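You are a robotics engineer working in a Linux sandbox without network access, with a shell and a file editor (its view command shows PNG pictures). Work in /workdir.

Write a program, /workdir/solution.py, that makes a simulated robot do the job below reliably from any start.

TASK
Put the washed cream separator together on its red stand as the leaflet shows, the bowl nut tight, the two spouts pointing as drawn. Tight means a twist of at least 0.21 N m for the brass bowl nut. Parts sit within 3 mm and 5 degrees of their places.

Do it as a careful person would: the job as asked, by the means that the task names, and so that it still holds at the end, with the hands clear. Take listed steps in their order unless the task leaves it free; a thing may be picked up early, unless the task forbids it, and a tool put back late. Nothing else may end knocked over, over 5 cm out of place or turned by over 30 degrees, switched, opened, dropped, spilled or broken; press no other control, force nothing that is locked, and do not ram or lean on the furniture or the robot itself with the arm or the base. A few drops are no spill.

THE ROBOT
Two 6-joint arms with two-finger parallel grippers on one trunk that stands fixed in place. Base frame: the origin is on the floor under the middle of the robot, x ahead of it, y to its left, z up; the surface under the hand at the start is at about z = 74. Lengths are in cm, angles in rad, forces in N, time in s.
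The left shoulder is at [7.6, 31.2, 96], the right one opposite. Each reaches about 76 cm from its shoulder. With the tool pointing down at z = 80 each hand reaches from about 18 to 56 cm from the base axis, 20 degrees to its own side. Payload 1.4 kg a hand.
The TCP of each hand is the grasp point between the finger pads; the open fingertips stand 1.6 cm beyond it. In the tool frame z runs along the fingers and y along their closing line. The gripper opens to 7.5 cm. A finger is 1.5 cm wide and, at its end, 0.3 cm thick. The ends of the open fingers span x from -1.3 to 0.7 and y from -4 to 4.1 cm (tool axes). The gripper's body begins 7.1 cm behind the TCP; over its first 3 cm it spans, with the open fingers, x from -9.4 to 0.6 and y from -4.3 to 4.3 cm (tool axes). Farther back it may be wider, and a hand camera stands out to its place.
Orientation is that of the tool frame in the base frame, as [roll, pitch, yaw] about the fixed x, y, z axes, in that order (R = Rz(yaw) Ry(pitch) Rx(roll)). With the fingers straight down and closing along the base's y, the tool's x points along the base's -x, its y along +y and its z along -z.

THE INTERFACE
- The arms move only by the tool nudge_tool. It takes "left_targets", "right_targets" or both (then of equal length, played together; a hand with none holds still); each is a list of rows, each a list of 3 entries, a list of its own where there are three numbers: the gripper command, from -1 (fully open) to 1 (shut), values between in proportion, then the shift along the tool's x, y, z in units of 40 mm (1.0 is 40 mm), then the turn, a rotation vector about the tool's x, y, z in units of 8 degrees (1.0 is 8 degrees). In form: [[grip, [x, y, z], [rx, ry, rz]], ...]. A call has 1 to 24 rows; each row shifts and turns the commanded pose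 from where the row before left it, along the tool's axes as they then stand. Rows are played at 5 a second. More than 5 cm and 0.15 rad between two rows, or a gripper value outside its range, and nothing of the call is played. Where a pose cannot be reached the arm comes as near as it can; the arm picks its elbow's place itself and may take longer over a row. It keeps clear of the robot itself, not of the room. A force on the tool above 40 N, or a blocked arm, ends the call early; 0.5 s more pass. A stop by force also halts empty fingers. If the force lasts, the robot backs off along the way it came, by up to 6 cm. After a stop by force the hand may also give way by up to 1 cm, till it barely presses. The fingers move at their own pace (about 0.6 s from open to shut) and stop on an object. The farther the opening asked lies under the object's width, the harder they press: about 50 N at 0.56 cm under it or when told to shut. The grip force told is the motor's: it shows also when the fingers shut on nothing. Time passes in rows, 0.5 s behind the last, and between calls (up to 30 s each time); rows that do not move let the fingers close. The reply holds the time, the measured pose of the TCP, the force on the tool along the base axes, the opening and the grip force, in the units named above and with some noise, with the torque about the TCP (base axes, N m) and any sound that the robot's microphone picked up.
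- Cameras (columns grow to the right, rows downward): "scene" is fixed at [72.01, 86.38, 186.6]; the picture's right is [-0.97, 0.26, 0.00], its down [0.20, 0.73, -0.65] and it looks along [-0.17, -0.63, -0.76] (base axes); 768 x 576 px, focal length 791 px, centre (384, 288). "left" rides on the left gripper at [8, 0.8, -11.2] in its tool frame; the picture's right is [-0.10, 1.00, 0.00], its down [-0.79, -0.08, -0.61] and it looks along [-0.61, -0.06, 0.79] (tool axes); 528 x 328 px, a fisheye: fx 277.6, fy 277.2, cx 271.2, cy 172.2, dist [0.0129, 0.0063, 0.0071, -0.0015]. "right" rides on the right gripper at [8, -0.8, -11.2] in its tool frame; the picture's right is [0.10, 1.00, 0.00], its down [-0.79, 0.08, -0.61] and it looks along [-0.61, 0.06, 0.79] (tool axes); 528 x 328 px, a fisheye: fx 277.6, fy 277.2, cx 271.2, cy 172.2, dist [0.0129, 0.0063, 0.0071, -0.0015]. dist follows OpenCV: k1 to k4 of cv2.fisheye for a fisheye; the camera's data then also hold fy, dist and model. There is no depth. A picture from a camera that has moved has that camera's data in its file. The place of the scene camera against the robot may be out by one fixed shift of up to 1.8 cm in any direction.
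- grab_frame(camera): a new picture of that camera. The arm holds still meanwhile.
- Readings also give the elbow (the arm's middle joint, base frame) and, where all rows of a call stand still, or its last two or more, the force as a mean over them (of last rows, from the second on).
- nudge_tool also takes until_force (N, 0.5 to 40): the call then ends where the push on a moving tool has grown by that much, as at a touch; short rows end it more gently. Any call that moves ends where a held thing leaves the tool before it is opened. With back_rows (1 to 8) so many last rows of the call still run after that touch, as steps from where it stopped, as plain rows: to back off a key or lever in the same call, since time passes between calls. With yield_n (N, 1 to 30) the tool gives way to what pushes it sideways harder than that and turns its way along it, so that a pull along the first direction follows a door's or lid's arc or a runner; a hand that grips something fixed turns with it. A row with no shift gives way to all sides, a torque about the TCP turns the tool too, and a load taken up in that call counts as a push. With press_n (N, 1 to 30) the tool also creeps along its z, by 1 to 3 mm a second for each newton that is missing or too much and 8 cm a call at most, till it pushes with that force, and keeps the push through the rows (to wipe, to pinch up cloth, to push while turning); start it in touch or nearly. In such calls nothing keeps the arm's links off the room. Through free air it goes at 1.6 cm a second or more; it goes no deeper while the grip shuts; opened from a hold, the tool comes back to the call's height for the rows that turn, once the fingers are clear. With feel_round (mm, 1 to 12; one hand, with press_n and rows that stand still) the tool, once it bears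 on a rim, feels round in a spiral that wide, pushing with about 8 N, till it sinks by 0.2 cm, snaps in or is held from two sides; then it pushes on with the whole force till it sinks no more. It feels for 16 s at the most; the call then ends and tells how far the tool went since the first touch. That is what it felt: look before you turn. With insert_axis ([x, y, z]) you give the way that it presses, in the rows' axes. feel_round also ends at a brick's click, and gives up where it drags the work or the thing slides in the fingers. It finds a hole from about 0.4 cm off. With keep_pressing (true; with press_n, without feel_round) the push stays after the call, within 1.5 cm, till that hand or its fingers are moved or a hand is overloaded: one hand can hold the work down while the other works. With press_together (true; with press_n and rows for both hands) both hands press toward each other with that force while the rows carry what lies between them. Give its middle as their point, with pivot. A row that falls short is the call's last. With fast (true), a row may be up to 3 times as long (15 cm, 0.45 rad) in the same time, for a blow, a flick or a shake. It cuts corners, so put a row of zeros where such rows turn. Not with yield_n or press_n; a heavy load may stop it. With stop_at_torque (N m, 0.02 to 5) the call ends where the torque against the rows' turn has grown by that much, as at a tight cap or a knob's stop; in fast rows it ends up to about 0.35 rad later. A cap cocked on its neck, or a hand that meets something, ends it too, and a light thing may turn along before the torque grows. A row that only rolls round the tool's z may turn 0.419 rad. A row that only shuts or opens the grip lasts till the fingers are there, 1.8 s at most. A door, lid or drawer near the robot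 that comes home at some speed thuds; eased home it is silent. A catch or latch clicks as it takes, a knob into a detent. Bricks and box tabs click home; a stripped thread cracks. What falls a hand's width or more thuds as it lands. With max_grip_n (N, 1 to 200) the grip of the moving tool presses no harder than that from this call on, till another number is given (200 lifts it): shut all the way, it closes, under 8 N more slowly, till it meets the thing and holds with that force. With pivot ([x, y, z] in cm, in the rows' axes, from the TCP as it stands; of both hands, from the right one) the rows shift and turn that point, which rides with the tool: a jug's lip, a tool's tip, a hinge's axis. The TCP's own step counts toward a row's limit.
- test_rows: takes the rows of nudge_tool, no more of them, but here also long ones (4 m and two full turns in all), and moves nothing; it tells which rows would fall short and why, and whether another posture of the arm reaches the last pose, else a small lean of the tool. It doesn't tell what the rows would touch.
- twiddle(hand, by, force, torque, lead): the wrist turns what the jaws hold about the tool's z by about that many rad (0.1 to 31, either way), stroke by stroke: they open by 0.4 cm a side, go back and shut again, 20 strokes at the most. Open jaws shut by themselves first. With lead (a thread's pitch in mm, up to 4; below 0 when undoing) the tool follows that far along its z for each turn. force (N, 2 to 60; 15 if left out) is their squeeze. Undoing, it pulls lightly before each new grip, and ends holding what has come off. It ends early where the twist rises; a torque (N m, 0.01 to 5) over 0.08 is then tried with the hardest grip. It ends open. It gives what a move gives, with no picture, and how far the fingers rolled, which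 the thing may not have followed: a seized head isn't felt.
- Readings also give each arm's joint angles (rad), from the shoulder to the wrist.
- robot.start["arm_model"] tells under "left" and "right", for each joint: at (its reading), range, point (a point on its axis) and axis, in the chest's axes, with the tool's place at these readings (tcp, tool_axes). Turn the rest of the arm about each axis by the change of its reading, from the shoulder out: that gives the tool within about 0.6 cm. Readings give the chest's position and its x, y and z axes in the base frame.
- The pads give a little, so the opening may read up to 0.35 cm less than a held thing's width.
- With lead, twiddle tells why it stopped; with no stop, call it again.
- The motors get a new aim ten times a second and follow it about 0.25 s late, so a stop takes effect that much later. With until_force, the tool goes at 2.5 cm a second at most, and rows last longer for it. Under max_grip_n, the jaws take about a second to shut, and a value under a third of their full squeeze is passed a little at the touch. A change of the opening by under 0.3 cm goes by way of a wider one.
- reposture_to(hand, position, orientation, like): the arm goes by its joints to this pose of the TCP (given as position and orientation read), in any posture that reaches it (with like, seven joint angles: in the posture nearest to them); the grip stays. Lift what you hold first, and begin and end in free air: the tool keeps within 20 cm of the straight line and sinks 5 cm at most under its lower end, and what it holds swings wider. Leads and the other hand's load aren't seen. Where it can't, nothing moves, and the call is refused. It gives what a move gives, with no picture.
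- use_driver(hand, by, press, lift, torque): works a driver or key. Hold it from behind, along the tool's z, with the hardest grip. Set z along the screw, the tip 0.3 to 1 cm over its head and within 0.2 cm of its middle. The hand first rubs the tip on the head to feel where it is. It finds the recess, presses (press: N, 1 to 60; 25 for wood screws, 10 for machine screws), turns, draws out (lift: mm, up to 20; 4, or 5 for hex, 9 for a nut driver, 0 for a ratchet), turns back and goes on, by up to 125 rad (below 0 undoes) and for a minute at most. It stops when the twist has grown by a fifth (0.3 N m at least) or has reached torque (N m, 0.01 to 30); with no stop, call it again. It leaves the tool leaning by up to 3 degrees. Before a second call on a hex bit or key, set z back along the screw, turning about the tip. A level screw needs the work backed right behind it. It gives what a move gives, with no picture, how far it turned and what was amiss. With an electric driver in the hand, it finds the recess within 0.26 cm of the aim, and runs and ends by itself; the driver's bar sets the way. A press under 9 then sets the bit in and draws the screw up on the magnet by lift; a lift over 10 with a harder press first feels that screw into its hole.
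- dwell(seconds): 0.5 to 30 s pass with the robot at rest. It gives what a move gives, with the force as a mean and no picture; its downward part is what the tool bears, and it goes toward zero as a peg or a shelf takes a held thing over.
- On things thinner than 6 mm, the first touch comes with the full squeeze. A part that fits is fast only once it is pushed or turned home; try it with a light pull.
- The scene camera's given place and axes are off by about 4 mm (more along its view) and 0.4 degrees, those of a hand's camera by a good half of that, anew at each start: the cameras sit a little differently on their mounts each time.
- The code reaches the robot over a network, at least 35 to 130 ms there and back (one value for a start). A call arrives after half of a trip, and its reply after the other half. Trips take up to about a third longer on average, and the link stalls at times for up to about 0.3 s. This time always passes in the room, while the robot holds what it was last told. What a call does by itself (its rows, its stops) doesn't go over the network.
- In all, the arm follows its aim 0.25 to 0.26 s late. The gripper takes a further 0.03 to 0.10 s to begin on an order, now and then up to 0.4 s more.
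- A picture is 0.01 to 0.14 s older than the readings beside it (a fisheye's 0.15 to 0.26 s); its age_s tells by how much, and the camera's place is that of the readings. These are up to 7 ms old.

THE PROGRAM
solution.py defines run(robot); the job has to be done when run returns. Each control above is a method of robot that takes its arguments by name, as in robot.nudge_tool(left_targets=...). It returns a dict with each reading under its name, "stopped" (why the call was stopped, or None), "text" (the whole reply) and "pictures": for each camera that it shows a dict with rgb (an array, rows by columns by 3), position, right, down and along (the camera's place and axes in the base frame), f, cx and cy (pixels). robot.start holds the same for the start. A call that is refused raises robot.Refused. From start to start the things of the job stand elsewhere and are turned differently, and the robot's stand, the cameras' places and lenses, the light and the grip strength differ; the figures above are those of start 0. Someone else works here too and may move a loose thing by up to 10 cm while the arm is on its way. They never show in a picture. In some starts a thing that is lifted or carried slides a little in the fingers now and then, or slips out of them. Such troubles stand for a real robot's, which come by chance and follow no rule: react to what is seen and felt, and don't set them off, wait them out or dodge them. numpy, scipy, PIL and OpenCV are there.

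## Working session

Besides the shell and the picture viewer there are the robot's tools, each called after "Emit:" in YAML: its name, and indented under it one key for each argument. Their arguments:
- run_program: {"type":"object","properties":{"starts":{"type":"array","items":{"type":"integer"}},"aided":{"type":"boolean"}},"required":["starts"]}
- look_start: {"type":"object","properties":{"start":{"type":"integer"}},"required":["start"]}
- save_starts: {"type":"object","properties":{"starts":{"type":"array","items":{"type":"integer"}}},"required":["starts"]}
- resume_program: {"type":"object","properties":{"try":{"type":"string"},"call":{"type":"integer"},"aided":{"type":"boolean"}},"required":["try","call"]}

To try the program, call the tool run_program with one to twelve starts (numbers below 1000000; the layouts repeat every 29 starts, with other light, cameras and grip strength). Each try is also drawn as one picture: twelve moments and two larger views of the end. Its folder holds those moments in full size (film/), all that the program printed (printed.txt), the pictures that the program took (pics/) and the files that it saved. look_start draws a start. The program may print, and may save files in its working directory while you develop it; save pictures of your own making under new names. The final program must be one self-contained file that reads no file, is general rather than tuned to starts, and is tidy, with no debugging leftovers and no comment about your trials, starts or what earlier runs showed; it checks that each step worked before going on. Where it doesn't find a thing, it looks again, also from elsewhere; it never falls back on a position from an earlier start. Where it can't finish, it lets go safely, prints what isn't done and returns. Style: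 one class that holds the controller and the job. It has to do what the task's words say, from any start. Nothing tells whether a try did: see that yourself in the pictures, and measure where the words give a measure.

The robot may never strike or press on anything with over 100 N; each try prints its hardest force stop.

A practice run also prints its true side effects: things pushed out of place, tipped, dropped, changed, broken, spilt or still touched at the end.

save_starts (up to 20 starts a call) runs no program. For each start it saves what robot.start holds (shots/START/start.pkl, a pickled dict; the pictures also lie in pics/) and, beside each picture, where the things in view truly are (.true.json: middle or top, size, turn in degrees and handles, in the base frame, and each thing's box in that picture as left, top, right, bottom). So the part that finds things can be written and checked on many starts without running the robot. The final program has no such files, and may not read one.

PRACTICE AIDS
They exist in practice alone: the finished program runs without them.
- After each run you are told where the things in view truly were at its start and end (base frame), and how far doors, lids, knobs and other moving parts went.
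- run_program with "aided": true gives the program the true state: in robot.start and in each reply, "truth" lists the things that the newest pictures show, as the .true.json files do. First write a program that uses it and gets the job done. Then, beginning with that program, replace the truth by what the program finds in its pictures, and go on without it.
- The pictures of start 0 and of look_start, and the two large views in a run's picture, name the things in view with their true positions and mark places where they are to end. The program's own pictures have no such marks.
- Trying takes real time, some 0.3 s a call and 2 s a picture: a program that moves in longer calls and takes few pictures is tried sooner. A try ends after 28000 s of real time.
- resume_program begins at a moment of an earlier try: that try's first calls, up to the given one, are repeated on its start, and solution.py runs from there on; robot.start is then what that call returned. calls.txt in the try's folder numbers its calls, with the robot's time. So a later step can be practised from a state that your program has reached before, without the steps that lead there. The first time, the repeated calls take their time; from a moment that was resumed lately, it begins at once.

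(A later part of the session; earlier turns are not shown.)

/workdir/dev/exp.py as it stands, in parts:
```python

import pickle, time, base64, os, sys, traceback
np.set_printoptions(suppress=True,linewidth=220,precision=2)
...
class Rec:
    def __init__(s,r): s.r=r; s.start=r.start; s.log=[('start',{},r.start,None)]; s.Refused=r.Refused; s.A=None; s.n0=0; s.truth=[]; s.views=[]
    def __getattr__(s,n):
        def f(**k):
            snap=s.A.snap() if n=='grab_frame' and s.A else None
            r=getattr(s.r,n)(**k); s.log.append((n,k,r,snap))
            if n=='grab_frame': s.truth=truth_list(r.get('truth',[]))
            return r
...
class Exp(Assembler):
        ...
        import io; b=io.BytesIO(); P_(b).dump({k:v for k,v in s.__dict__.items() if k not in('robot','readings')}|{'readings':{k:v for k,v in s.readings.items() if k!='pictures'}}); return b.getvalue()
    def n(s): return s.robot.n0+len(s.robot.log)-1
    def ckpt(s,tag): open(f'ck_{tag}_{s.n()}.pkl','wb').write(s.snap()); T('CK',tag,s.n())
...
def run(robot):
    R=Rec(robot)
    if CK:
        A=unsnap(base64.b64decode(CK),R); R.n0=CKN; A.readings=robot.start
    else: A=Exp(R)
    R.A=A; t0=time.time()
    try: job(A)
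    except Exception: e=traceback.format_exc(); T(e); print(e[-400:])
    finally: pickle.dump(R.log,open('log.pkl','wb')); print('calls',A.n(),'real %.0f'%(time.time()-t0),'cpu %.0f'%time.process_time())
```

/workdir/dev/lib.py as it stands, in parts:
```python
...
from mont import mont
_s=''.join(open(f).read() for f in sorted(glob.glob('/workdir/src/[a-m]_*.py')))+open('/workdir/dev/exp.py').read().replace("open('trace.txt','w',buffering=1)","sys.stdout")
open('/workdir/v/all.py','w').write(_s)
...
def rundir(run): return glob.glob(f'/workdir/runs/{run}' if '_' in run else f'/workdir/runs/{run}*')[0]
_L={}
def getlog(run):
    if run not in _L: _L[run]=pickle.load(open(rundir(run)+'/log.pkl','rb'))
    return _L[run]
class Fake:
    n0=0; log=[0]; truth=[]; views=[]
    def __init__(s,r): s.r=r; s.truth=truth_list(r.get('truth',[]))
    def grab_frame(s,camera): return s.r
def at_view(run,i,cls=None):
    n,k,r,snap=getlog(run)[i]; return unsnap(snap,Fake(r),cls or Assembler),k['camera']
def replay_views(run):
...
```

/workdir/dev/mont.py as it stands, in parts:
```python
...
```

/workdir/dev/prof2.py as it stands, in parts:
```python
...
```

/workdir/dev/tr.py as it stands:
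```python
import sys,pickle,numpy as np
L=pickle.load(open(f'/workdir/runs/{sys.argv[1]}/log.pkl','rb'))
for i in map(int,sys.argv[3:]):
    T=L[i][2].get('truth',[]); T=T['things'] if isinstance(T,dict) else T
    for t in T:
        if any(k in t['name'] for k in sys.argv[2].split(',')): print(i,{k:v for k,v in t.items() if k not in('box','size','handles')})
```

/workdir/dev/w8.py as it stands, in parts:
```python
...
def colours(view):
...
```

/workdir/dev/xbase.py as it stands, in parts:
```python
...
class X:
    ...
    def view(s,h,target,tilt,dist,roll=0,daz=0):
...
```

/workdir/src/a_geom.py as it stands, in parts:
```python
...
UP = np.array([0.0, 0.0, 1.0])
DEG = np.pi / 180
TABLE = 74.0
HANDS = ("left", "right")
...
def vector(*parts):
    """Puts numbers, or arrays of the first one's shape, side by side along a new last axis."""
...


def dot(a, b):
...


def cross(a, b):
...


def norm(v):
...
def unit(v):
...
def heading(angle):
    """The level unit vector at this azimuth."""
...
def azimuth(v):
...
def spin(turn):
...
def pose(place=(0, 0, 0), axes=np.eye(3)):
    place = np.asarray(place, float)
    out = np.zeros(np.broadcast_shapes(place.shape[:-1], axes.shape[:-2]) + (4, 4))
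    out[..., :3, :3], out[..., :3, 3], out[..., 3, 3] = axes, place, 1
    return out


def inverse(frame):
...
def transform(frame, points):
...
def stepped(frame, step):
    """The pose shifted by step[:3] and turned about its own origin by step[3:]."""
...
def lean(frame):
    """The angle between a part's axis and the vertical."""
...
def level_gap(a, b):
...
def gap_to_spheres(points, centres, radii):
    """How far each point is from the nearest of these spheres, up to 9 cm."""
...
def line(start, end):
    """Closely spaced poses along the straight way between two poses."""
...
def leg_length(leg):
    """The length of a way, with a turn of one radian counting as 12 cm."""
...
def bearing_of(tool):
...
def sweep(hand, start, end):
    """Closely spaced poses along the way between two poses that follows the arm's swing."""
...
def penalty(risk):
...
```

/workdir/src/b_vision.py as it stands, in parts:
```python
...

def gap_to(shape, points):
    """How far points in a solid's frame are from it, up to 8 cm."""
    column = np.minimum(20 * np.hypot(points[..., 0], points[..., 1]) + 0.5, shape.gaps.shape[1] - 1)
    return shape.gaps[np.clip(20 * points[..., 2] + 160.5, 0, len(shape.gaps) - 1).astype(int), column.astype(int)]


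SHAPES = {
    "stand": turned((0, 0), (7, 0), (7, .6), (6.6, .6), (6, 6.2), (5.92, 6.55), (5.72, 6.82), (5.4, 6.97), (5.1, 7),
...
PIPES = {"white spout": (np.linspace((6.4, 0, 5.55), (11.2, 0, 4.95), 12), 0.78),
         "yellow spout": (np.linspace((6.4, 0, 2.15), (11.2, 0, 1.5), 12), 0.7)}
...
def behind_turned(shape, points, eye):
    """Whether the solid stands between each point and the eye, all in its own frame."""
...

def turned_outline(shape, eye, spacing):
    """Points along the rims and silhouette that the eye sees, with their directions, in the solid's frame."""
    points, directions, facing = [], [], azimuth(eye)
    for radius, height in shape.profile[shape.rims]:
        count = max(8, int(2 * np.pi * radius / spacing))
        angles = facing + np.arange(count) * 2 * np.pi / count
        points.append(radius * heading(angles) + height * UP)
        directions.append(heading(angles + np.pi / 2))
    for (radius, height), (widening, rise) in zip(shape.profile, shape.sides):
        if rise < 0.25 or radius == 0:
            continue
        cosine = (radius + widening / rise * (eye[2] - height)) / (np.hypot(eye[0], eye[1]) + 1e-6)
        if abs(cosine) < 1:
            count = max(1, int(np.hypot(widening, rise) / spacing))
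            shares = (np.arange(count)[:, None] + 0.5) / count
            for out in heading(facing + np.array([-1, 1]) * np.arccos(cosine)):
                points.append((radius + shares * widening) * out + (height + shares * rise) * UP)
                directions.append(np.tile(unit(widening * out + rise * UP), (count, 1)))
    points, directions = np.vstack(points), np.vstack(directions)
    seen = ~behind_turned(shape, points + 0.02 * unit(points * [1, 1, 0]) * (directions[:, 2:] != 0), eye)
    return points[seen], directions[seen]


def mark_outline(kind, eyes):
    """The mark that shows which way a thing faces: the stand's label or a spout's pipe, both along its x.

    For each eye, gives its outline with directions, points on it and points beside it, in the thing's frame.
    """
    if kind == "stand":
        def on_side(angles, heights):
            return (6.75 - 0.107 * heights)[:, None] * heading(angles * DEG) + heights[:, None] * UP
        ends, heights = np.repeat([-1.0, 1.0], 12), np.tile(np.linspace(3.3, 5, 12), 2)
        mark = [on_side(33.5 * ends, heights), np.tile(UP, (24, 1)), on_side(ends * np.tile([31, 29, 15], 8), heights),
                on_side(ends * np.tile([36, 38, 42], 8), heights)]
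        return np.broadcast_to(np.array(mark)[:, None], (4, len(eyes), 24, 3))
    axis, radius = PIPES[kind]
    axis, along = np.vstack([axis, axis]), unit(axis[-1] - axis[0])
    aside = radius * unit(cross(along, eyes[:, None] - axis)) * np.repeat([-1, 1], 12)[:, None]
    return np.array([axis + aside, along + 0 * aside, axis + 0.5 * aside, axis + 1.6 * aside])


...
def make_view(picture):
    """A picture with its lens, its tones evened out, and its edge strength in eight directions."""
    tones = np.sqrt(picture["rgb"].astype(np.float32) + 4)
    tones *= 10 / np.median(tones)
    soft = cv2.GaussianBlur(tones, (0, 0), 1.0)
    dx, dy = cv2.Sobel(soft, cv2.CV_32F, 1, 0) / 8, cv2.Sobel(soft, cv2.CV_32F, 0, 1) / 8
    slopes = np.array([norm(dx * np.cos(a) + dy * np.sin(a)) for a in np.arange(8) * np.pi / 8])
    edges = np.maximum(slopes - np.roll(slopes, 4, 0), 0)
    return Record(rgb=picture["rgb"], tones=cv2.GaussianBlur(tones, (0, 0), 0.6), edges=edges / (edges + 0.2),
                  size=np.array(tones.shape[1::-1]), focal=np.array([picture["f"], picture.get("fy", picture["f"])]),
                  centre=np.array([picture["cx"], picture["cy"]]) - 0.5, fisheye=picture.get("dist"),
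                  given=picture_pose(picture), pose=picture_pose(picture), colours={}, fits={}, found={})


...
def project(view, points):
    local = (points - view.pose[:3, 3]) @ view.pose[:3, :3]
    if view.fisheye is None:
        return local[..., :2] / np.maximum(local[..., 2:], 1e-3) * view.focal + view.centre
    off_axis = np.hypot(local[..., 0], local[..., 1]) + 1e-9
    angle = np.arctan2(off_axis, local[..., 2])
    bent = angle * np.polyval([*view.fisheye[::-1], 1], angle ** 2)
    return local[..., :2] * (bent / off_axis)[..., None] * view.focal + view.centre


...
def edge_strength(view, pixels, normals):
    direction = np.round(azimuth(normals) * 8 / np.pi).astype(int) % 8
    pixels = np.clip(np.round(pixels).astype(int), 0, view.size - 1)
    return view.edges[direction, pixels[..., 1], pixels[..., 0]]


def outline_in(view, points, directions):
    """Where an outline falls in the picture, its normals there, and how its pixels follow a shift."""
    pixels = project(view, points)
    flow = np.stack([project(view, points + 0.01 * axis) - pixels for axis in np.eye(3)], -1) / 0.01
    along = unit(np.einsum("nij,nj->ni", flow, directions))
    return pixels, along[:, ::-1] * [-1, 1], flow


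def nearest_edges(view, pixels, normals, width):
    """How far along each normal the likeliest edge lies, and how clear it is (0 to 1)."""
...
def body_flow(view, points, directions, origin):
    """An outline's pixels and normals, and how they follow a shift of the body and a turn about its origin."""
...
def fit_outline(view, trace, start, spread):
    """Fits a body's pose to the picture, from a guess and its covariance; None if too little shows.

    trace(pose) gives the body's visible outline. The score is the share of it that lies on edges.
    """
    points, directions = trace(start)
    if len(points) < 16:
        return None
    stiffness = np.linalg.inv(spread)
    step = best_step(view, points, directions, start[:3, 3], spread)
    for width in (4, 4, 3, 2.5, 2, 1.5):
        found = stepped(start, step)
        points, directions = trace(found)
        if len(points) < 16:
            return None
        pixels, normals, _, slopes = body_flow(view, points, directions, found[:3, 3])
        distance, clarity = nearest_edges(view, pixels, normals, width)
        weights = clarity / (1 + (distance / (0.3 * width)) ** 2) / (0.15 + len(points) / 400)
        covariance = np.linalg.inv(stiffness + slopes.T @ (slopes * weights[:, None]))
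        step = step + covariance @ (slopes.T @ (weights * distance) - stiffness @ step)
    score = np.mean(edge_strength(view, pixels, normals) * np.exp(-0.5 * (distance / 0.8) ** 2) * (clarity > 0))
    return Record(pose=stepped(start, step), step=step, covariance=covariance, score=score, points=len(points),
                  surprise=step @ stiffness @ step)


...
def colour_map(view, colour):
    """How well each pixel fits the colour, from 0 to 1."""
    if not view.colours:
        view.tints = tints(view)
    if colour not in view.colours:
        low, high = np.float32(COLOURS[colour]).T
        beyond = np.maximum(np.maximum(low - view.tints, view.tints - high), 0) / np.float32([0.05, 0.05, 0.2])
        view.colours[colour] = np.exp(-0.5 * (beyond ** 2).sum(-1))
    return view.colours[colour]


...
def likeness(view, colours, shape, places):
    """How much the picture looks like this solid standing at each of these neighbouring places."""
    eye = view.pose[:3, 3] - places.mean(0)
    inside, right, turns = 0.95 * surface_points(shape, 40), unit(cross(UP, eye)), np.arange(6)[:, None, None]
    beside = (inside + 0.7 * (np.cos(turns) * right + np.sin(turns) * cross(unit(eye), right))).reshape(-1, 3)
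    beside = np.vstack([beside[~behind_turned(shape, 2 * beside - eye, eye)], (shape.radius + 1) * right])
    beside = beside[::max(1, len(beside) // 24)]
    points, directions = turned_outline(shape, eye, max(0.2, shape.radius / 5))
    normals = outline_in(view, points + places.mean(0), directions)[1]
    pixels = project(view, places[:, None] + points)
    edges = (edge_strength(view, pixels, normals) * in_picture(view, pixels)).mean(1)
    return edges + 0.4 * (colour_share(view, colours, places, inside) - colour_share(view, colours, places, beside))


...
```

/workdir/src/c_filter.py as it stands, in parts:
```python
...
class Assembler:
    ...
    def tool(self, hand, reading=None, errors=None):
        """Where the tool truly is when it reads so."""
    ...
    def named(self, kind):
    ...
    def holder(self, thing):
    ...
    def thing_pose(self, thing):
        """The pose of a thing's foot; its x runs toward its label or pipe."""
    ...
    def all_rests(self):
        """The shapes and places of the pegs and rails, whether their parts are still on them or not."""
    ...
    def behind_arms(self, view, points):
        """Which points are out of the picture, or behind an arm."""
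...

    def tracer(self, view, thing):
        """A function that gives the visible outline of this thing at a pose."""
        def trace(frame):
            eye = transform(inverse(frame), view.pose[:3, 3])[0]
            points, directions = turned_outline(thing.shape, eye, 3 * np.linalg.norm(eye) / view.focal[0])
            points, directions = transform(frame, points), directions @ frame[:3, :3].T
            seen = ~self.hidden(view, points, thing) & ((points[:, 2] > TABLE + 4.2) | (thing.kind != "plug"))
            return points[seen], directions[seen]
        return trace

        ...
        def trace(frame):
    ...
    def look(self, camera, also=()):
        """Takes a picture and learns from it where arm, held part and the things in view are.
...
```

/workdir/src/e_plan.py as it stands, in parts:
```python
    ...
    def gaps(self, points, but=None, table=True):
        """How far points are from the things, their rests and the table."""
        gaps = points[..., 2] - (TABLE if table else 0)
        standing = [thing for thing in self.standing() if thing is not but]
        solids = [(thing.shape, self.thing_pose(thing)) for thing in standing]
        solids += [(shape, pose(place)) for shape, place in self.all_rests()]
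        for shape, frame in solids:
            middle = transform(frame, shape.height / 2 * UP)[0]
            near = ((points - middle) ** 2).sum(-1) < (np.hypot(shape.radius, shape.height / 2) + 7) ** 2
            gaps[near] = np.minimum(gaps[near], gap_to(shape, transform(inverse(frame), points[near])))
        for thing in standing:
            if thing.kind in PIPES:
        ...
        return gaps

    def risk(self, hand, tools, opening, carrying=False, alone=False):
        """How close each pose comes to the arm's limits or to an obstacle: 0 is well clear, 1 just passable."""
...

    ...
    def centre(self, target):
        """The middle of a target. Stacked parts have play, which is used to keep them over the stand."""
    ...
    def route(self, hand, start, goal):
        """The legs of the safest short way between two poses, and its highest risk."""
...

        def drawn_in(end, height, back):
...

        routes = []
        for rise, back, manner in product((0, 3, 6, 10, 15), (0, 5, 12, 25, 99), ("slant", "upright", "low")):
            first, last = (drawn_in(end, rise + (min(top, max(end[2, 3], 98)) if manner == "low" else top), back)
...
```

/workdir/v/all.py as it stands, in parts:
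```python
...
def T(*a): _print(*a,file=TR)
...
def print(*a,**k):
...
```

```bash
cd /workdir; python - <<'E'
import re
p='src/e_plan.py'; s=open(p).read()
old=s[s.index('        gaps = points[..., 2] - (TABLE if table else 0)'):s.index('    def risk(')]
new='''        x, y, z = points.reshape(-1, 3).T.copy()
        gaps = z - (TABLE if table else 0)
        standing = [thing for thing in self.standing() if thing is not but]
        for shape, place in [(thing.shape, self.place(thing)) for thing in standing] + self.all_rests():
            near = np.flatnonzero((np.abs(y - place[1]) < shape.radius + 7) & (z < place[2] + shape.height + 7))
            radii = np.hypot(x[near] - place[0], y[near] - place[1])
            gaps[near] = np.minimum(gaps[near], gap_to(shape, radii, z[near] - place[2]))
        gaps = gaps.reshape(points.shape[:-1])
        for thing in standing:
            if thing.kind in PIPES:
                axis, radius = PIPES[thing.kind]
                gaps = np.minimum(gaps, gap_to_spheres(points, transform(self.thing_pose(thing), axis), radius))
        return gaps

'''
s=s.replace(old,new); open(p,'w').write(s)
p='src/b_vision.py'; s=open(p).read()
old=s[s.index('def gap_to(shape'):s.index('SHAPES = {')]
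new='''def gap_to(shape, radii, heights):
    """How far points at these radii and heights are from a solid, up to 8 cm."""
    rows, columns = shape.gaps.shape
    return shape.gaps[np.clip(20 * heights + 160.5, 0, rows - 1).astype(int),
                      np.minimum(20 * radii + 0.5, columns - 1).astype(int)]


'''
s=s.replace(old,new); open(p,'w').write(s)
E
grep -n "linalg.norm" src/*.py; grep -n "gap_to(" src/*.py dev/*.py
```

```text
src/b_vision.py:82:    length = np.linalg.norm(eye - points, axis=1, keepdims=True)
src/b_vision.py:158:            count = int(np.linalg.norm(end - start) / 0.15)
src/c_filter.py:263:        lengths = np.linalg.norm(points - eye, axis=1, keepdims=True)
src/c_filter.py:294:            points, directions = turned_outline(thing.shape, eye, 3 * np.linalg.norm(eye) / view.focal[0])
src/c_filter.py:334:        noise = np.diag(np.r_[[0.015 + 0.2 * np.linalg.norm(away) / view.focal[0]] * 3,
src/c_filter.py:437:            kept = np.exp(-np.linalg.norm(moved[:3]) / 25 - np.linalg.norm(moved[3:]) - 0.02)
src/c_filter.py:450:                if np.linalg.norm(self.thing_pose(thing)[:3, 3] - view.pose[:3, 3]) < view.focal[0] / 3.6:
src/c_filter.py:452:            if np.linalg.norm(step_between(before, view.pose)[3:]) < 1.2 * DEG:
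src/d_find.py:22:                sharpness = view.focal[0] / np.linalg.norm(place - view.pose[:3, 3])
src/e_plan.py:172:            back = np.clip(np.linalg.norm(out) - 30, 0, back)
src/f_motion.py:44:                parts = int(max(np.linalg.norm(row[:3]) / 4.8, np.linalg.norm(row[3:]) / 0.145)) + 1
src/f_motion.py:59:            miss = np.linalg.norm(self.miss(hand, goal) * [1, 1, 0.5, 4, 4, 2])
src/f_motion.py:96:        if np.linalg.norm(self.miss(hand, goal)[:3]) > 4:
src/g_job.py:22:            if np.linalg.norm(self.miss(hand, grasp(clear + 2))[:3]) < 1.2:
src/g_job.py:81:            if np.linalg.norm(self.miss(hand, goal(target.gates[0] + 2)) * [1, 1, 0.7, 6, 6, 6]) < 1.3:
src/b_vision.py:17:def gap_to(shape, radii, heights):
src/e_plan.py:12:            gaps[near] = np.minimum(gaps[near], gap_to(shape, radii, z[near] - place[2]))
```

```bash
cd /workdir; python - <<'E'
import re
def sub(p,*pairs):
    s=open(p).read()
    for a,b in pairs:
        assert s.count(a)==1,(p,a,s.count(a))
        s=s.replace(a,b)
    open(p,'w').write(s)
open('dev/ed.py','w').write('''def sub(p,*pairs):
    p='/workdir/'+p; s=open(p).read()
    for a,b in pairs:
        assert s.count(a)==1,(p,a,s.count(a))
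        s=s.replace(a,b)
    open(p,'w').write(s)
def between(p,a,b,new):
    p='/workdir/'+p; s=open(p).read(); i=s.index(a); j=s.index(b,i) if b else len(s)
    open(p,'w').write(s[:i]+new+s[j:])
''')
sub('src/b_vision.py',
("np.linalg.norm(eye - points, axis=1, keepdims=True)","norm(eye - points)[:, None]"),
('''    slopes = np.array([norm(dx * np.cos(a) + dy * np.sin(a)) for a in np.arange(8) * np.pi / 8])
    edges = np.maximum(slopes - np.roll(slopes, 4, 0), 0)
    return Record(rgb=picture["rgb"], tones=cv2.GaussianBlur(tones, (0, 0), 0.6), edges=edges / (edges + 0.2),
''','''    xx, xy, yy = dot(dx, dx), dot(dx, dy), dot(dy, dy)
    slopes = np.array([np.sqrt(np.abs(c * c * xx + 2 * c * s * xy + s * s * yy))
                       for c, s, _ in heading(np.arange(8) * np.pi / 8).tolist()])
    edges = np.uint8(255.5 - 51 / (np.maximum(slopes - np.roll(slopes, 4, 0), 0) + 0.2))
    return Record(rgb=picture["rgb"], tones=cv2.GaussianBlur(tones, (0, 0), 0.6), edges=edges,
'''),
('''    pixels = np.clip(np.round(pixels).astype(int), 0, view.size - 1)
    return view.edges[direction, pixels[..., 1], pixels[..., 0]]
''','''    column, row = (np.clip(pixels[..., k] + 0.5, 0, view.size[k] - 1).astype(int) for k in (0, 1))
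    return view.edges.take((direction * view.size[1] + row) * view.size[0] + column) / 255
'''),
('''    off_axis = np.hypot(local[..., 0], local[..., 1]) + 1e-9
    angle = np.arctan2(off_axis, local[..., 2])
    bent = angle * np.polyval([*view.fisheye[::-1], 1], angle ** 2)
    return local[..., :2] * (bent / off_axis)[..., None] * view.focal + view.centre
''','''    off_axis = np.sqrt(x * x + y * y) + 1e-9
    angle = np.minimum(np.arctan2(off_axis, z), 1.5)
    scale = angle * np.polyval([*view.fisheye[::-1], 1], angle ** 2) / off_axis
'''),
('''    local = (points - view.pose[:3, 3]) @ view.pose[:3, :3]
    if view.fisheye is None:
        return local[..., :2] / np.maximum(local[..., 2:], 1e-3) * view.focal + view.centre
''','''    x, y, z = view.pose[:3, :3].T @ (points - view.pose[:3, 3]).reshape(-1, 3).T
    if view.fisheye is None:
        scale = 1 / np.maximum(z, 1e-3)
    else:
'''),
)
s=open('src/b_vision.py').read()
s=s.replace('''    else:
    off_axis = np.sqrt(x * x + y * y) + 1e-9
    angle = np.minimum(np.arctan2(off_axis, z), 1.5)
    scale = angle * np.polyval([*view.fisheye[::-1], 1], angle ** 2) / off_axis
''','''    else:
        off_axis = np.sqrt(x * x + y * y) + 1e-9
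        angle = np.minimum(np.arctan2(off_axis, z), 1.5)
        scale = angle * np.polyval([*view.fisheye[::-1], 1], angle ** 2) / off_axis
    pixels = vector(x * scale * view.focal[0] + view.centre[0], y * scale * view.focal[1] + view.centre[1])
    return pixels.reshape(*points.shape[:-1], 2)
''')
open('src/b_vision.py','w').write(s)
sub('src/c_filter.py',("np.linalg.norm(points - eye, axis=1, keepdims=True)","norm(points - eye)[:, None]"))
import glob
for f in glob.glob('src/*.py'):
    s=open(f).read(); open(f,'w').write(s.replace('np.linalg.norm(','norm('))
E
cd dev; timeout 560 python prof2.py 026_start25 2>&1 | cut -c1-150 | grep -v '^$' | head -90
```

```text
(61, 'nudge_tool')
cpu 84.726686762 61
         13311371 function calls in 78.906 seconds
   Ordered by: cumulative time
   List reduced from 424 to 45 due to restriction <45>
   ncalls  tottime  percall  cumtime  percall filename:lineno(function)
        1    0.003    0.003   78.906   78.906 /workdir/v/all.py:1874(run)
        1    0.000    0.000   54.280   54.280 /workdir/v/all.py:1177(survey)
        3    0.010    0.003   40.862   13.621 /workdir/v/all.py:1138(search)
     5905    2.095    0.000   28.727    0.005 /workdir/v/all.py:595(likeness)
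       47    0.339    0.007   27.866    0.593 /workdir/v/all.py:609(likely_places)
      189    0.012    0.000   19.915    0.105 /workdir/v/all.py:1069(examine)
        2    0.000    0.000   16.595    8.297 /workdir/v/all.py:1847(fit)
        2    0.000    0.000   15.909    7.955 /workdir/v/all.py:1808(carry)
      654    0.652    0.001   15.404    0.024 /workdir/v/all.py:1248(risk)
      413    0.005    0.000   15.328    0.037 /workdir/v/all.py:975(sight)
       21    0.001    0.000   14.313    0.682 /workdir/v/all.py:1085(look)
      463    0.169    0.000   14.266    0.031 /workdir/v/all.py:525(fit_outline)
      417    0.063    0.000   14.054    0.034 /workdir/v/all.py:949(measure)
       16    0.003    0.000   13.711    0.857 /workdir/v/all.py:1493(travel)
       16    0.069    0.004   12.964    0.810 /workdir/v/all.py:1394(route)
     8023    4.085    0.001   10.838    0.001 /workdir/v/all.py:373(turned_outline)
     2118    0.136    0.000   10.068    0.005 /workdir/v/all.py:919(trace)
        1    0.000    0.000    9.879    9.879 /workdir/v/all.py:1162(look_round)
     3456    1.246    0.000    9.461    0.003 /workdir/v/all.py:902(hidden)
        1    0.000    0.000    9.029    9.029 /workdir/v/all.py:1678(put)
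       20    0.033    0.002    8.704    0.435 /workdir/v/all.py:1300(plan)
      119    0.034    0.000    8.603    0.072 /workdir/v/all.py:1292(station_cost)
    54492    6.069    0.000    8.303    0.000 /workdir/v/all.py:454(project)
        1    0.001    0.001    8.028    8.028 /workdir/v/all.py:1818(fetch_early)
        4    0.000    0.000    7.985    1.996 /workdir/v/all.py:1582(check_hold)
        4    0.001    0.000    7.985    1.996 /workdir/v/all.py:1571(holds)
     6961    1.021    0.000    7.612    0.001 /workdir/v/all.py:192(joint_errors)
        1    0.000    0.000    7.016    7.016 /workdir/v/all.py:1588(lower)
        2    0.000    0.000    6.880    3.440 /workdir/v/all.py:1523(pick)
      734    0.215    0.000    6.366    0.009 /workdir/v/all.py:781(joints)
    11904    1.225    0.000    6.122    0.001 /workdir/v/all.py:590(colour_share)
    15616    4.305    0.000    5.505    0.000 /workdir/v/all.py:340(behind_turned)
      654    2.469    0.004    5.128    0.008 /workdir/v/all.py:1232(gaps)
      108    0.049    0.000    5.020    0.046 /workdir/v/all.py:1115(agreement)
        6    0.000    0.000    4.863    0.811 /workdir/v/all.py:1515(park)
    18305    1.846    0.000    4.836    0.000 /workdir/v/all.py:93(step_between)
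    14261    1.924    0.000    4.363    0.000 /workdir/v/all.py:159(joints_for)
     3385    0.126    0.000    4.347    0.001 /workdir/v/all.py:772(tool)
   269298    4.110    0.000    4.110    0.000 {method 'reduce' of 'numpy.ufunc' objects}
     2407    0.727    0.000    4.024    0.002 /workdir/v/all.py:221(arm_spheres)
     8250    0.603    0.000    3.682    0.000 /workdir/v/all.py:481(outline_in)
   228217    1.030    0.000    3.598    0.000 /workdir/v/all.py:39(dot)
      609    0.041    0.000    3.566    0.006 /workdir/v/all.py:934(locate)
     3466    1.145    0.000    3.460    0.001 /workdir/v/all.py:886(behind_arms)
    10804    0.154    0.000    3.453    0.000 /workdir/v/all.py:130(leg_length)
         13311371 function calls in 78.906 seconds
   Ordered by: internal time
   List reduced from 424 to 22 due to restriction <22>
   ncalls  tottime  percall  cumtime  percall filename:lineno(function)
    54492    6.069    0.000    8.303    0.000 /workdir/v/all.py:454(project)
    15616    4.305    0.000    5.505    0.000 /workdir/v/all.py:340(behind_turned)
   269298    4.110    0.000    4.110    0.000 {method 'reduce' of 'numpy.ufunc' objects}
     8023    4.085    0.001   10.838    0.001 /workdir/v/all.py:373(turned_outline)
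   384499    2.644    0.000    3.354    0.000 /workdir/v/all.py:31(vector)
      654    2.469    0.004    5.128    0.008 /workdir/v/all.py:1232(gaps)
   238766    2.150    0.000    2.150    0.000 {built-in method numpy._core._multiarray_umath.c_einsum}
     5905    2.095    0.000   28.727    0.005 /workdir/v/all.py:595(likeness)
    14261    1.924    0.000    4.363    0.000 /workdir/v/all.py:159(joints_for)
    18305    1.846    0.000    4.836    0.000 /workdir/v/all.py:93(step_between)
    12793    1.627    0.000    3.273    0.000 /workdir/v/all.py:177(arm_chain)
   105186    1.423    0.000    2.203    0.000 /workdir/v/all.py:43(cross)
    57860    1.332    0.000    1.850    0.000 /workdir/v/all.py:84(transform)
    62475    1.281    0.000    1.281    0.000 /workdir/v/all.py:69(spin)
    17984    1.253    0.000    1.253    0.000 {remap}
     3456    1.246    0.000    9.461    0.003 /workdir/v/all.py:902(hidden)
    11904    1.225    0.000    6.122    0.001 /workdir/v/all.py:590(colour_share)
   197582    1.183    0.000    2.697    0.000 /workdir/v/all.py:60(heading)
     3466    1.145    0.000    3.460    0.001 /workdir/v/all.py:886(behind_arms)
   228217    1.030    0.000    3.598    0.000 /workdir/v/all.py:39(dot)
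     6961    1.021    0.000    7.612    0.001 /workdir/v/all.py:192(joint_errors)
```

```bash
cd /workdir/dev; python - <<'E'
from ed import *
between('src/b_vision.py','def turned_outline(','def mark_outline(','''def divide(lengths, spacing, least):
    """Cuts lines of these lengths into pieces: for the middle of each piece, its line and its share of that line."""
    counts = np.maximum(least, (lengths / spacing).astype(int))
    lines = np.repeat(np.arange(len(counts)), counts)
    return lines, (np.arange(len(lines)) + 0.5 - (np.cumsum(counts) - counts)[lines]) / counts[lines]


def turned_outline(shape, eye, spacing):
    """Points along the rims and silhouette that the eye sees, with their directions, in the solid's frame."""
    rims, turns = divide(2 * np.pi * shape.profile[shape.rims, 0], spacing, 8)
    steep = np.flatnonzero((shape.sides[:, 1] >= 0.25) & (shape.profile[:, 0] > 0))
    (radii, heights), (widenings, rises) = shape.profile[steep].T, shape.sides[steep].T
    cosines = (radii + widenings / rises * (eye[2] - heights)) / (np.hypot(eye[0], eye[1]) + 1e-6)
    sides, shares = divide(np.repeat(np.hypot(widenings, rises), 2), spacing, np.repeat(np.abs(cosines) < 1, 2))
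    grazing = np.abs(cosines[sides // 2]) < 1
    sides, shares, signs = sides[grazing] // 2, shares[grazing, None], 2 * (sides[grazing] % 2) - 1
    outs = heading(azimuth(eye) + np.r_[2 * np.pi * turns, signs * np.arccos(cosines[sides])])
    profile = np.vstack([shape.profile[shape.rims[rims]], shape.profile[steep[sides]] + shares * shape.sides[steep[sides]]])
    slopes = unit(shape.sides[steep[sides]])
    points = profile[:, :1] * outs + profile[:, 1:] * UP
    directions = np.vstack([cross(UP, outs[:len(rims)]), slopes[:, :1] * outs[len(rims):] + slopes[:, 1:] * UP])
    seen = ~behind_turned(shape, points + 0.02 * outs * (directions[:, 2:] != 0), eye)
    return points[seen], directions[seen]


''')
sub('src/b_vision.py',
('''    for width in (4, 4, 3, 2.5, 2, 1.5):
        found = stepped(start, step)
        points, directions = trace(found)
        if len(points) < 16:
            return None
        pixels, normals, _, slopes = body_flow(view, points, directions, found[:3, 3])
        distance, clarity = nearest_edges(view, pixels, normals, width)
        weights = clarity / (1 + (distance / (0.3 * width)) ** 2) / (0.15 + len(points) / 400)
        covariance = np.linalg.inv(stiffness + slopes.T @ (slopes * weights[:, None]))
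        step = step + covariance @ (slopes.T @ (weights * distance) - stiffness @ step)
''','''    for widths in ((4, 4, 3), (2.5, 2, 1.5)):
        traced = stepped(start, step)
        points, directions = trace(traced)
        if len(points) < 16:
            return None
        for width in widths:
            found = stepped(start, step)
            since = found @ inverse(traced)
            pixels, normals, _, slopes = body_flow(view, transform(since, points), directions @ since[:3, :3].T,
                                                   found[:3, 3])
            distance, clarity = nearest_edges(view, pixels, normals, width)
            weights = clarity / (1 + (distance / (0.3 * width)) ** 2) / (0.15 + len(points) / 400)
            covariance = np.linalg.inv(stiffness + slopes.T @ (slopes * weights[:, None]))
            step = step + covariance @ (slopes.T @ (weights * distance) - stiffness @ step)
'''),
('''    pixels = project(view, points)
    flow = np.stack([project(view, points + 0.01 * axis) - pixels for axis in np.eye(3)], -1) / 0.01
''','''    pixels, *shifted = project(view, points + 0.01 * np.eye(4, 3, -1)[:, None])
    flow = (vector(*shifted) - pixels[..., None]) / 0.01
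'''),
('''        view.colours[colour] = np.exp(-0.5 * (beyond ** 2).sum(-1))
    return view.colours[colour]
''','''        view.colours[colour] = np.uint8(255 * np.exp(-0.5 * dot(beyond, beyond)) + 0.5)
    return np.float32(view.colours[colour]) / 255
'''),
)
between('src/c_filter.py','''        eye = view.pose[:3, 3]
        hidden, rays = self.behind_arms''','    def tracer(','''        eye, hidden = view.pose[:3, 3], self.behind_arms(view, points)
        others = [other for other in self.things if other is not but]
        heights, radii = np.array([(other.shape.height, other.shape.radius) for other in others]).reshape(-1, 2).T
        frames = np.array([self.thing_pose(other) if self.holder(other) else pose(self.place(other))
                           for other in others]).reshape(-1, 4, 4)
        middles = frames[:, :3, 3] + frames[:, :3, 2] * heights[:, None] / 2 - eye
        near = dot(middles, middles) - (unit(points - eye) @ middles.T) ** 2 < radii ** 2 + heights ** 2 / 4
        for k in np.flatnonzero(near.any(0)):
            chosen, back = near[:, k] & ~hidden, inverse(frames[k])
            hidden[chosen] = behind_turned(others[k].shape, transform(back, points[chosen]), transform(back, eye)[0])
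        return hidden

''')
sub('src/a_geom.py',('''    place = np.asarray(place, float)
    out = np.zeros(np.broadcast_shapes(place.shape[:-1], axes.shape[:-2]) + (4, 4))
''','''    place = np.asarray(place, float)
    out = np.zeros(np.broadcast(place[..., 0], axes[..., 0, 0]).shape + (4, 4))
'''))
between('src/e_plan.py','''        routes = []
        for rise, back, manner''',None,'''        def leg(first, last, swung=False):
            key = first.round(4).tobytes(), last.round(4).tobytes(), swung
            if key not in known:
                poses = sweep(hand, first, last) if swung else line(first, last)
                known[key] = Record(poses=poses, length=leg_length(poses), risks=None)
            return known[key]

        known, routes = {}, []
        for rise, back, manner in product((0, 3, 6, 10, 15), (0, 5, 12, 25, 99), ("slant", "upright", "low")):
            first, last = (drawn_in(end, rise + (min(top, max(end[2, 3], 98)) if manner == "low" else top), back)
                           for end in (start, goal))
            over_start, over_goal = (drawn_in(end, top + rise if manner == "upright" else end[2, 3], 0)
                                     for end in (start, goal))
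            middle = leg(first, last, back == 99)
            legs = [leg(start, over_start), leg(over_start, first), middle, leg(last, over_goal), leg(over_goal, goal)]
            routes.append([part for part in legs if part.length > 0.01] or [middle])
        best = Record(cost=np.inf)
        for legs in sorted(routes, key=lambda legs: sum(part.length for part in legs)):
            cost = 0.05 * sum(part.length for part in legs)
            for part in sorted(legs, key=lambda part: (part.risks is None, part.length)):
                if part.risks is None and cost < best.cost:
                    poses = part.poses[::int(np.clip(36 / (part.length + 0.1), 1, 4))]
                    part.risks = self.risk(hand, poses, self.width(hand), carrying=self.arms[hand].held and True)
                cost += np.inf if part.risks is None else part.length * penalty(part.risks).mean()
            if cost < best.cost:
                best = Record(cost=cost, legs=[part.poses for part in legs],
                              risk=max(part.risks.max() for part in legs))
        return best
''')
E
cat > bench.py <<'E'
from lib import *
import cProfile,pstats
run=sys.argv[1]; pr=cProfile.Profile(); t0=time.process_time(); n=0; tr=0; prof=len(sys.argv)>2
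V=list(replay_views(run))[12::6]
if prof: pr.enable()
for i,A,c in V: A.look(c); n+=1
print('look',(time.process_time()-t0)/n,n); t0=time.process_time(); n=0
for (i,A,c),(j,B,d) in zip(V,V[1:]):
    if c!='scene': A.route(c,A.tool(c),B.tool(c)); n+=1
print('route',(time.process_time()-t0)/n,n)
if prof: pr.disable(); pstats.Stats(pr).sort_stats('cumtime').print_stats(32)
E
python bench.py 026_start25; python bench.py 026_start25 1 | cut -c1-130 | grep -v '^$'
```

```text
look 0.7747842603124999 32
route 0.3782089853333333 24
look 0.853858491875 32
route 0.5760388757916667 24
         5574971 function calls (5574963 primitive calls) in 32.935 seconds
   Ordered by: cumulative time
   List reduced from 367 to 32 due to restriction <32>
   ncalls  tottime  percall  cumtime  percall filename:lineno(function)
       32    0.001    0.000   19.098    0.597 /workdir/v/all.py:1090(look)
       32    0.009    0.000   14.482    0.453 /workdir/v/all.py:1074(examine)
       24    0.086    0.004   13.758    0.573 /workdir/v/all.py:1399(route)
      440    0.076    0.000   11.173    0.025 /workdir/v/all.py:954(measure)
      471    0.178    0.000   10.594    0.022 /workdir/v/all.py:527(fit_outline)
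      645    0.234    0.000   10.478    0.016 /workdir/v/all.py:1253(risk)
      405    0.005    0.000   10.157    0.025 /workdir/v/all.py:980(sight)
     1143    0.496    0.000    6.077    0.005 /workdir/v/all.py:908(hidden)
      992    0.072    0.000    6.003    0.006 /workdir/v/all.py:924(trace)
     5257    0.635    0.000    4.544    0.001 /workdir/v/all.py:192(joint_errors)
       63    0.016    0.000    4.046    0.064 /workdir/v/all.py:987(sight_mark)
     2677    0.113    0.000    3.704    0.001 /workdir/v/all.py:778(tool)
      645    0.111    0.000    3.194    0.005 /workdir/v/all.py:787(joints)
     1872    0.591    0.000    3.092    0.002 /workdir/v/all.py:221(arm_spheres)
    11096    1.192    0.000    2.967    0.000 /workdir/v/all.py:159(joints_for)
      645    0.787    0.001    2.616    0.004 /workdir/v/all.py:1237(gaps)
     7265    1.970    0.000    2.525    0.000 /workdir/v/all.py:340(behind_turned)
       15    0.002    0.000    2.480    0.165 /workdir/v/all.py:1026(sight_held)
     9000    0.056    0.000    2.354    0.000 /workdir/v/all.py:1408(leg)
      151    0.020    0.000    2.246    0.015 /workdir/v/all.py:991(marks)
       32    0.003    0.000    2.110    0.066 /workdir/v/all.py:1060(take_view)
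     1143    0.809    0.001    2.068    0.002 /workdir/v/all.py:892(behind_arms)
     9806    0.984    0.000    2.035    0.000 /workdir/v/all.py:177(arm_chain)
   112620    0.548    0.000    2.024    0.000 /workdir/v/all.py:39(dot)
      307    0.633    0.002    1.885    0.006 /workdir/v/all.py:513(best_step)
       32    0.916    0.029    1.884    0.059 /workdir/v/all.py:435(make_view)
     5736    0.698    0.000    1.857    0.000 /workdir/v/all.py:93(step_between)
      291    0.024    0.000    1.783    0.006 /workdir/v/all.py:939(locate)
    72785    0.909    0.000    1.459    0.000 /workdir/v/all.py:43(cross)
      227    0.032    0.000    1.416    0.006 /workdir/v/all.py:932(absorb)
```

```bash
cd /workdir/dev; env | grep -i thread; OPENBLAS_NUM_THREADS=1 OMP_NUM_THREADS=1 python bench.py 026_start25;  OPENBLAS_NUM_THREADS=1 OPENCV_FOR_THREADS_NUM=1 python bench.py 026_start25; python -c "import threadpoolctl" ; tail -3 ../runs/026_start25/printed.txt; nproc; python -c "import os;print(os.cpu_count())"
```

```text
look 0.6945154125625 32
route 0.42784395879166653 24
look 0.6280963843125 32
route 0.4445596638333333 24
Trying again: the ring has slipped out of the fingers.
The cream separator is put together.
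calls 784 real 5774 cpu 620
2
2Traceback (most recent call last):
  File "<string>", line 1, in <module>
    import threadpoolctl
ModuleNotFoundError: No module named 'threadpoolctl'
```

```bash
cd /workdir/dev; cat prof.py; timeout 500 python prof.py 026_start25 22 2>&1 | cut -c1-140 | grep -v '^$' | head -40; ls ../runs | tail -30; du -sh ../runs; df -h /workdir | tail -1
```

```text
from lib import *
import cProfile,pstats,resource,tracemalloc
print('after import',rss())
L=getlog(sys.argv[1]); n=int(sys.argv[2]); L=L[:n+30]
import gc; gc.collect()
base=rss(); print('after log',base)
class Replay:
    Refused=KeyError
    def __init__(s): s.i=0; s.start=L[0][2]
    def nxt(s,name):
        s.i+=1
        while L[s.i][0]!=name: s.i+=1
        return L[s.i][2]
    def grab_frame(s,camera):
        r=s.nxt('grab_frame'); assert camera in r['pictures']; return r
    def nudge_tool(s,**k):
        if L[s.i+1][0]!='nudge_tool': return L[s.i][2] if L[s.i][0]=='nudge_tool' else last(s.i)
        return s.nxt('nudge_tool')
def last(i):
    while L[i][0]!='nudge_tool': i-=1
    return L[i][2]
A=Assembler(Replay()); tracemalloc.start()
pr=cProfile.Profile(); t0=time.process_time(); pr.enable(); A.survey(); pr.disable(); print('survey cpu',time.process_time()-t0,'traced MB',[x//2**20 for x in tracemalloc.get_traced_memory()],len(A.things)); tracemalloc.reset_peak()
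pstats.Stats(pr).sort_stats('cumtime').print_stats(16)
A.free_spots=lambda t:[]
pr=cProfile.Profile(); t0=time.process_time(); pr.enable(); A.fetch_early(); pr.disable(); print('fetch cpu',time.process_time()-t0,[x//2**20 for x in tracemalloc.get_traced_memory()]); tracemalloc.reset_peak()
pstats.Stats(pr).sort_stats('tottime').print_stats(12)
after import 88
after log 267
survey cpu 104.90102939399999 traced MB [0, 108] 19
         5469180 function calls in 101.786 seconds
   Ordered by: cumulative time
   List reduced from 369 to 16 due to restriction <16>
   ncalls  tottime  percall  cumtime  percall filename:lineno(function)
        1    0.001    0.001  101.786  101.786 /workdir/v/all.py:1182(survey)
        3    0.035    0.012   91.242   30.414 /workdir/v/all.py:1143(search)
     6195    4.570    0.001   64.400    0.010 /workdir/v/all.py:601(likeness)
       48    1.242    0.026   61.510    1.281 /workdir/v/all.py:615(likely_places)
     6677    7.439    0.001   20.167    0.003 /workdir/v/all.py:380(turned_outline)
      175    0.018    0.000   17.743    0.101 /workdir/v/all.py:1074(examine)
    27896   10.428    0.000   13.694    0.000 /workdir/v/all.py:456(project)
    13497   11.169    0.001   13.268    0.001 /workdir/v/all.py:340(behind_turned)
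    12486    1.836    0.000   12.477    0.001 /workdir/v/all.py:596(colour_share)
      108    0.185    0.002   11.443    0.106 /workdir/v/all.py:1120(agreement)
      190    0.005    0.000   11.287    0.059 /workdir/v/all.py:980(sight)
      453    0.125    0.000   11.215    0.025 /workdir/v/all.py:939(locate)
      190    0.107    0.001    8.010    0.042 /workdir/v/all.py:954(measure)
        1    0.001    0.001    7.965    7.965 /workdir/v/all.py:1167(look_round)
      218    0.352    0.002    7.417    0.034 /workdir/v/all.py:527(fit_outline)
     1546    0.173    0.000    7.157    0.005 /workdir/v/all.py:778(tool)
fetch cpu 13.120748174999989 [0, 21]
         276893 function calls in 13.184 seconds
   Ordered by: internal time
   List reduced from 160 to 12 due to restriction <12>
   ncalls  tottime  percall  cumtime  percall filename:lineno(function)
      106    3.131    0.030    6.276    0.059 /workdir/v/all.py:1237(gaps)
      742    1.083    0.001    1.901    0.003 /workdir/v/all.py:159(joints_for)
     2968    0.936    0.000    1.371    0.000 /workdir/v/all.py:277(gap_to)
      530    0.734    0.001    1.226    0.002 /workdir/v/all.py:177(arm_chain)
     5738    0.581    0.000    0.581    0.000 {built-in method numpy._core._multiarray_umath.c_einsum}
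      424    0.535    0.001    3.534    0.008 /workdir/v/all.py:192(joint_errors)
      106    0.493    0.005   12.817    0.121 /workdir/v/all.py:1253(risk)
     4712    0.466    0.000    0.648    0.000 /workdir/v/all.py:43(cross)
      424    0.337    0.001    0.356    0.001 /workdir/v/all.py:84(transform)
     9653    0.333    0.000    0.412    0.000 /workdir/v/all.py:31(vector)
     3515    0.286    0.000    0.436    0.000 /workdir/v/all.py:60(heading)
022_start26
022_start5
022_start7
023_start18
023_start26
023_start5
023_start6
024_start18
024_start26
024_start5
024_start6
025_start0
025_start10
025_start12
025_start18
025_start28
025_start35
025_start6
026_start0
026_start10
026_start12
026_start13
026_start16
026_start20
026_start21
026_start25
026_start26
026_start28
026_start3
026_start6
3.4G	../runs
/dev/vda        252G  8.0G   74G  10% /
```

```bash
cd /workdir/dev; python - <<'E'
from ed import *
sub('dev/exp.py',
("s.log=[('start',{},r.start,None)]; s.Refused","s.count=0; s.f=open('log.pkl','wb'); pickle.dump(('start',{},r.start,None),s.f); s.Refused"),
("r=getattr(s.r,n)(**k); s.log.append((n,k,r,snap))","r=getattr(s.r,n)(**k); pickle.dump((n,k,r,snap),s.f); s.f.flush(); s.count+=1\n            if r.get('time_s',0)>CAP: raise SystemError('time cap')"),
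("s.robot.n0+len(s.robot.log)-1","s.robot.n0+s.robot.count"),
("pickle.dump(R.log,open('log.pkl','wb')); ","R.f.close(); "),
("'cpu %.0f'%time.process_time())","'cpu %.0f'%time.process_time(),'MB',resource.getrusage(0).ru_maxrss//1024)"),
("import pickle, time, base64, os, sys, traceback","import pickle, time, base64, os, sys, traceback, resource\nCAP=2700"),
)
sub('dev/lib.py',
("    if run not in _L: _L[run]=pickle.load(open(rundir(run)+'/log.pkl','rb'))","""    if run not in _L:
        _L.clear(); f=open(rundir(run)+'/log.pkl','rb'); L=pickle.load(f)
        if not isinstance(L,list):
            L=[L]
            try:
                while 1: L.append(pickle.load(f))
            except Exception: pass
        _L[run]=L"""),
("n0=0; log=[0];","n0=0; count=0;"))
open('/workdir/dev/tr.py','w').write('''from lib import *
L=getlog(sys.argv[1])
for i in map(int,sys.argv[3:]):
    T=L[i][2].get('truth',[]); T=T['things'] if isinstance(T,dict) else T
    for t in T:
        if any(k in t['name'] for k in sys.argv[2].split(',')): print(i,{k:v for k,v in t.items() if k not in('box','size','handles')})
''')
E
ls -la ../runs/*/log.pkl | awk '{print $5/1e6, $9}' | tail -45
cat > cal.py <<'E'
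from lib import *
out=[]
for run in sys.argv[2:]:
    try: L=getlog(run)
    except Exception as e: print(run,e); continue
    for i,(n,k,r,snap) in enumerate(L):
        if n!='grab_frame' or not snap: continue
        try: A,c=at_view(run,i)
        except Exception as e: print(run,'old',e); break
        for h in HANDS:
            t=A.arms[h].held
            if not t or not A.named('stand'): continue
            st=A.named('stand')[0]
            tr=A.robot.truth; ts=[x for x in tr if x[0]=='stand']; F=A.thing_pose(t); th=[x for x in tr if x[0]==t.kind]
            if not ts or not th or level_gap(F[:3,3],A.place(st))>2: continue
            x=min(th,key=lambda x:norm(x[1]-F[:3,3]))
            try: v=A.look(c)
            except Exception as e: print(run,i,e); continue
            F=A.thing_pose(t); mid=transform(F,t.shape.height/2*UP)[0]; b=bearing_of(A.tool(h)); R=spin(b*UP)
            p=np.r_[x[3]['centre'][:2],x[1][2]]
            if t.kind in PIPES: p=x[1]
            e=((p-ts[0][1])-(np.r_[mid[:2],F[2,3]]-A.place(st)))@R
            out.append(dict(run=run,i=i,kind=t.kind,cam='scene' if c=='scene' else 'hand',hand=h,e=e,tilt=np.arccos(-A.tool(h)[2,2])/DEG,z=F[2,3]-TABLE,seen=seen(v,t),stand=seen(v,st),lean=lean(F)/DEG,tlean=x[3]['tilt'],leanv=F[:3,2]@R))
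pickle.dump(out,open(sys.argv[1],'wb'))
E
(OPENBLAS_NUM_THREADS=1 python cal.py ../v/cal1.pkl 026_start25 026_start3 > ../v/cal1.txt 2>&1 &) ; OPENBLAS_NUM_THREADS=1 python cal.py ../v/cal2.pkl 026_start21 025_start0 025_start10 025_start12 025_start18 025_start35 025_start6 025_start28 024_start18 024_start26 024_start5 024_start6 | tail
```

```text
11.4187 ../runs/016_start5/log.pkl
5.228 ../runs/017_start5/log.pkl
10.3428 ../runs/018_start5/log.pkl
9.03725 ../runs/019_start0/log.pkl
8.80064 ../runs/019_start10/log.pkl
9.1569 ../runs/019_start12/log.pkl
8.86733 ../runs/019_start18/log.pkl
9.07398 ../runs/019_start26/log.pkl
8.86252 ../runs/019_start6/log.pkl
8.50456 ../runs/020_start0/log.pkl
8.44499 ../runs/020_start10/log.pkl
8.51393 ../runs/020_start12/log.pkl
8.50919 ../runs/020_start13/log.pkl
8.50473 ../runs/020_start17/log.pkl
4.96093 ../runs/020_start18/log.pkl
8.50496 ../runs/020_start20/log.pkl
4.95592 ../runs/020_start26/log.pkl
8.5092 ../runs/020_start6/log.pkl
8.50874 ../runs/020_start7/log.pkl
34.2784 ../runs/021_start3/log.pkl
33.7105 ../runs/021_start5/log.pkl
34.2358 ../runs/021_start7/log.pkl
18.439 ../runs/022_start12/log.pkl
23.0437 ../runs/022_start26/log.pkl
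60.7424 ../runs/022_start5/log.pkl
61.2474 ../runs/022_start7/log.pkl
32.5251 ../runs/023_start18/log.pkl
41.0986 ../runs/023_start26/log.pkl
53.1409 ../runs/023_start5/log.pkl
56.8091 ../runs/023_start6/log.pkl
47.6328 ../runs/024_start18/log.pkl
48.0716 ../runs/024_start26/log.pkl
54.2181 ../runs/024_start5/log.pkl
64.6869 ../runs/024_start6/log.pkl
74.6072 ../runs/025_start0/log.pkl
40.7605 ../runs/025_start10/log.pkl
118.804 ../runs/025_start12/log.pkl
83.9909 ../runs/025_start18/log.pkl
72.5755 ../runs/025_start28/log.pkl
59.223 ../runs/025_start35/log.pkl
57.7733 ../runs/025_start6/log.pkl
60.7564 ../runs/026_start12/log.pkl
457.098 ../runs/026_start21/log.pkl
171.425 ../runs/026_start25/log.pkl
98.6942 ../runs/026_start3/log.pkl
```

```bash
cd /workdir/dev; sleep 20; cat ../v/cal1.txt; cat > cal2.py <<'E'
import pickle,sys,numpy as np,collections
np.set_printoptions(precision=2,suppress=True,linewidth=200)
D=sum((pickle.load(open(f,'rb')) for f in sys.argv[1:]),[])
G=collections.defaultdict(list)
for d in D:
    if d['seen']: G[d['kind'],d['run'],d['hand']].append(d)
for k in sorted(G):
    g=G[k]; e=np.array([d['e'] for d in g]); print('%-13s %-12s %-5s n%3d tilt%3.0f'%(*k,len(g),np.median([d['tilt'] for d in g])),'med',np.median(e,0),'sd',e.std(0),'standseen %.1f'%np.mean([bool(d['stand']) for d in g]),'lean %.1f/%.1f'%(np.median([d['lean'] for d in g]),np.median([d['tlean'] for d in g])))
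E
python cal2.py ../v/cal1.pkl ../v/cal2.pkl
```

```text
(no output)
```

```bash
cd /workdir/dev; ls -la ../v/cal*; python - <<'E'
import pickle
for f in ('cal1','cal2'):
    D=pickle.load(open(f'/workdir/v/{f}.pkl','rb')); print(len(D),D[:2])
E
python - <<'E'
from lib import *
L=getlog('026_start3')
for i in range(40,70):
    n,k,r,s=L[i]
    if n=='grab_frame':
        A,c=at_view('026_start3',i); print(i,c,[x[0] for x in A.robot.truth],[a.held and a.held.kind for a in A.arms.values()])
E
```

```text
-rw-r--r-- 1 agent agent 5 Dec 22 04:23 ../v/cal1.pkl
-rw-r--r-- 1 agent agent 0 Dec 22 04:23 ../v/cal1.txt
-rw-r--r-- 1 agent agent 5 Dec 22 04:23 ../v/cal2.pkl
0 []
0 []
40 left ['base', 'ring', 'holder', 'silver disc', 'silver disc', 'silver disc', 'silver disc', 'silver disc', 'silver disc', 'brass disc', 'hood', 'white spout', 'yellow spout', 'chamber', 'float', 'tank'] ['base', None]
41 scene ['base', 'ring', 'holder', 'silver disc', 'silver disc', 'silver disc', 'silver disc', 'silver disc', 'silver disc', 'brass disc', 'hood', 'white spout', 'yellow spout', 'chamber', 'float', 'tank'] ['base', None]
43 left ['base', 'ring', 'holder', 'silver disc', 'silver disc', 'silver disc', 'silver disc', 'silver disc', 'silver disc', 'brass disc', 'hood', 'white spout', 'yellow spout', 'chamber', 'float', 'tank'] [None, None]
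44 scene ['base', 'ring', 'holder', 'silver disc', 'silver disc', 'silver disc', 'silver disc', 'silver disc', 'silver disc', 'brass disc', 'hood', 'white spout', 'yellow spout', 'chamber', 'float', 'tank'] [None, None]
47 left ['base', 'ring', 'holder', 'silver disc', 'silver disc', 'silver disc', 'silver disc', 'silver disc', 'silver disc', 'brass disc', 'hood', 'white spout', 'yellow spout', 'chamber', 'float', 'tank'] [None, None]
56 left ['base', 'ring', 'holder', 'silver disc', 'silver disc', 'silver disc', 'silver disc', 'silver disc', 'silver disc', 'brass disc', 'hood', 'white spout', 'yellow spout', 'chamber', 'float', 'tank'] ['ring', None]
58 left ['base', 'ring', 'holder', 'silver disc', 'silver disc', 'silver disc', 'silver disc', 'silver disc', 'silver disc', 'brass disc', 'hood', 'white spout', 'yellow spout', 'chamber', 'float', 'tank'] ['ring', None]
60 left ['base', 'ring', 'holder', 'silver disc', 'silver disc', 'silver disc', 'silver disc', 'silver disc', 'silver disc', 'brass disc', 'hood', 'white spout', 'yellow spout', 'chamber', 'float', 'tank'] ['ring', None]
```

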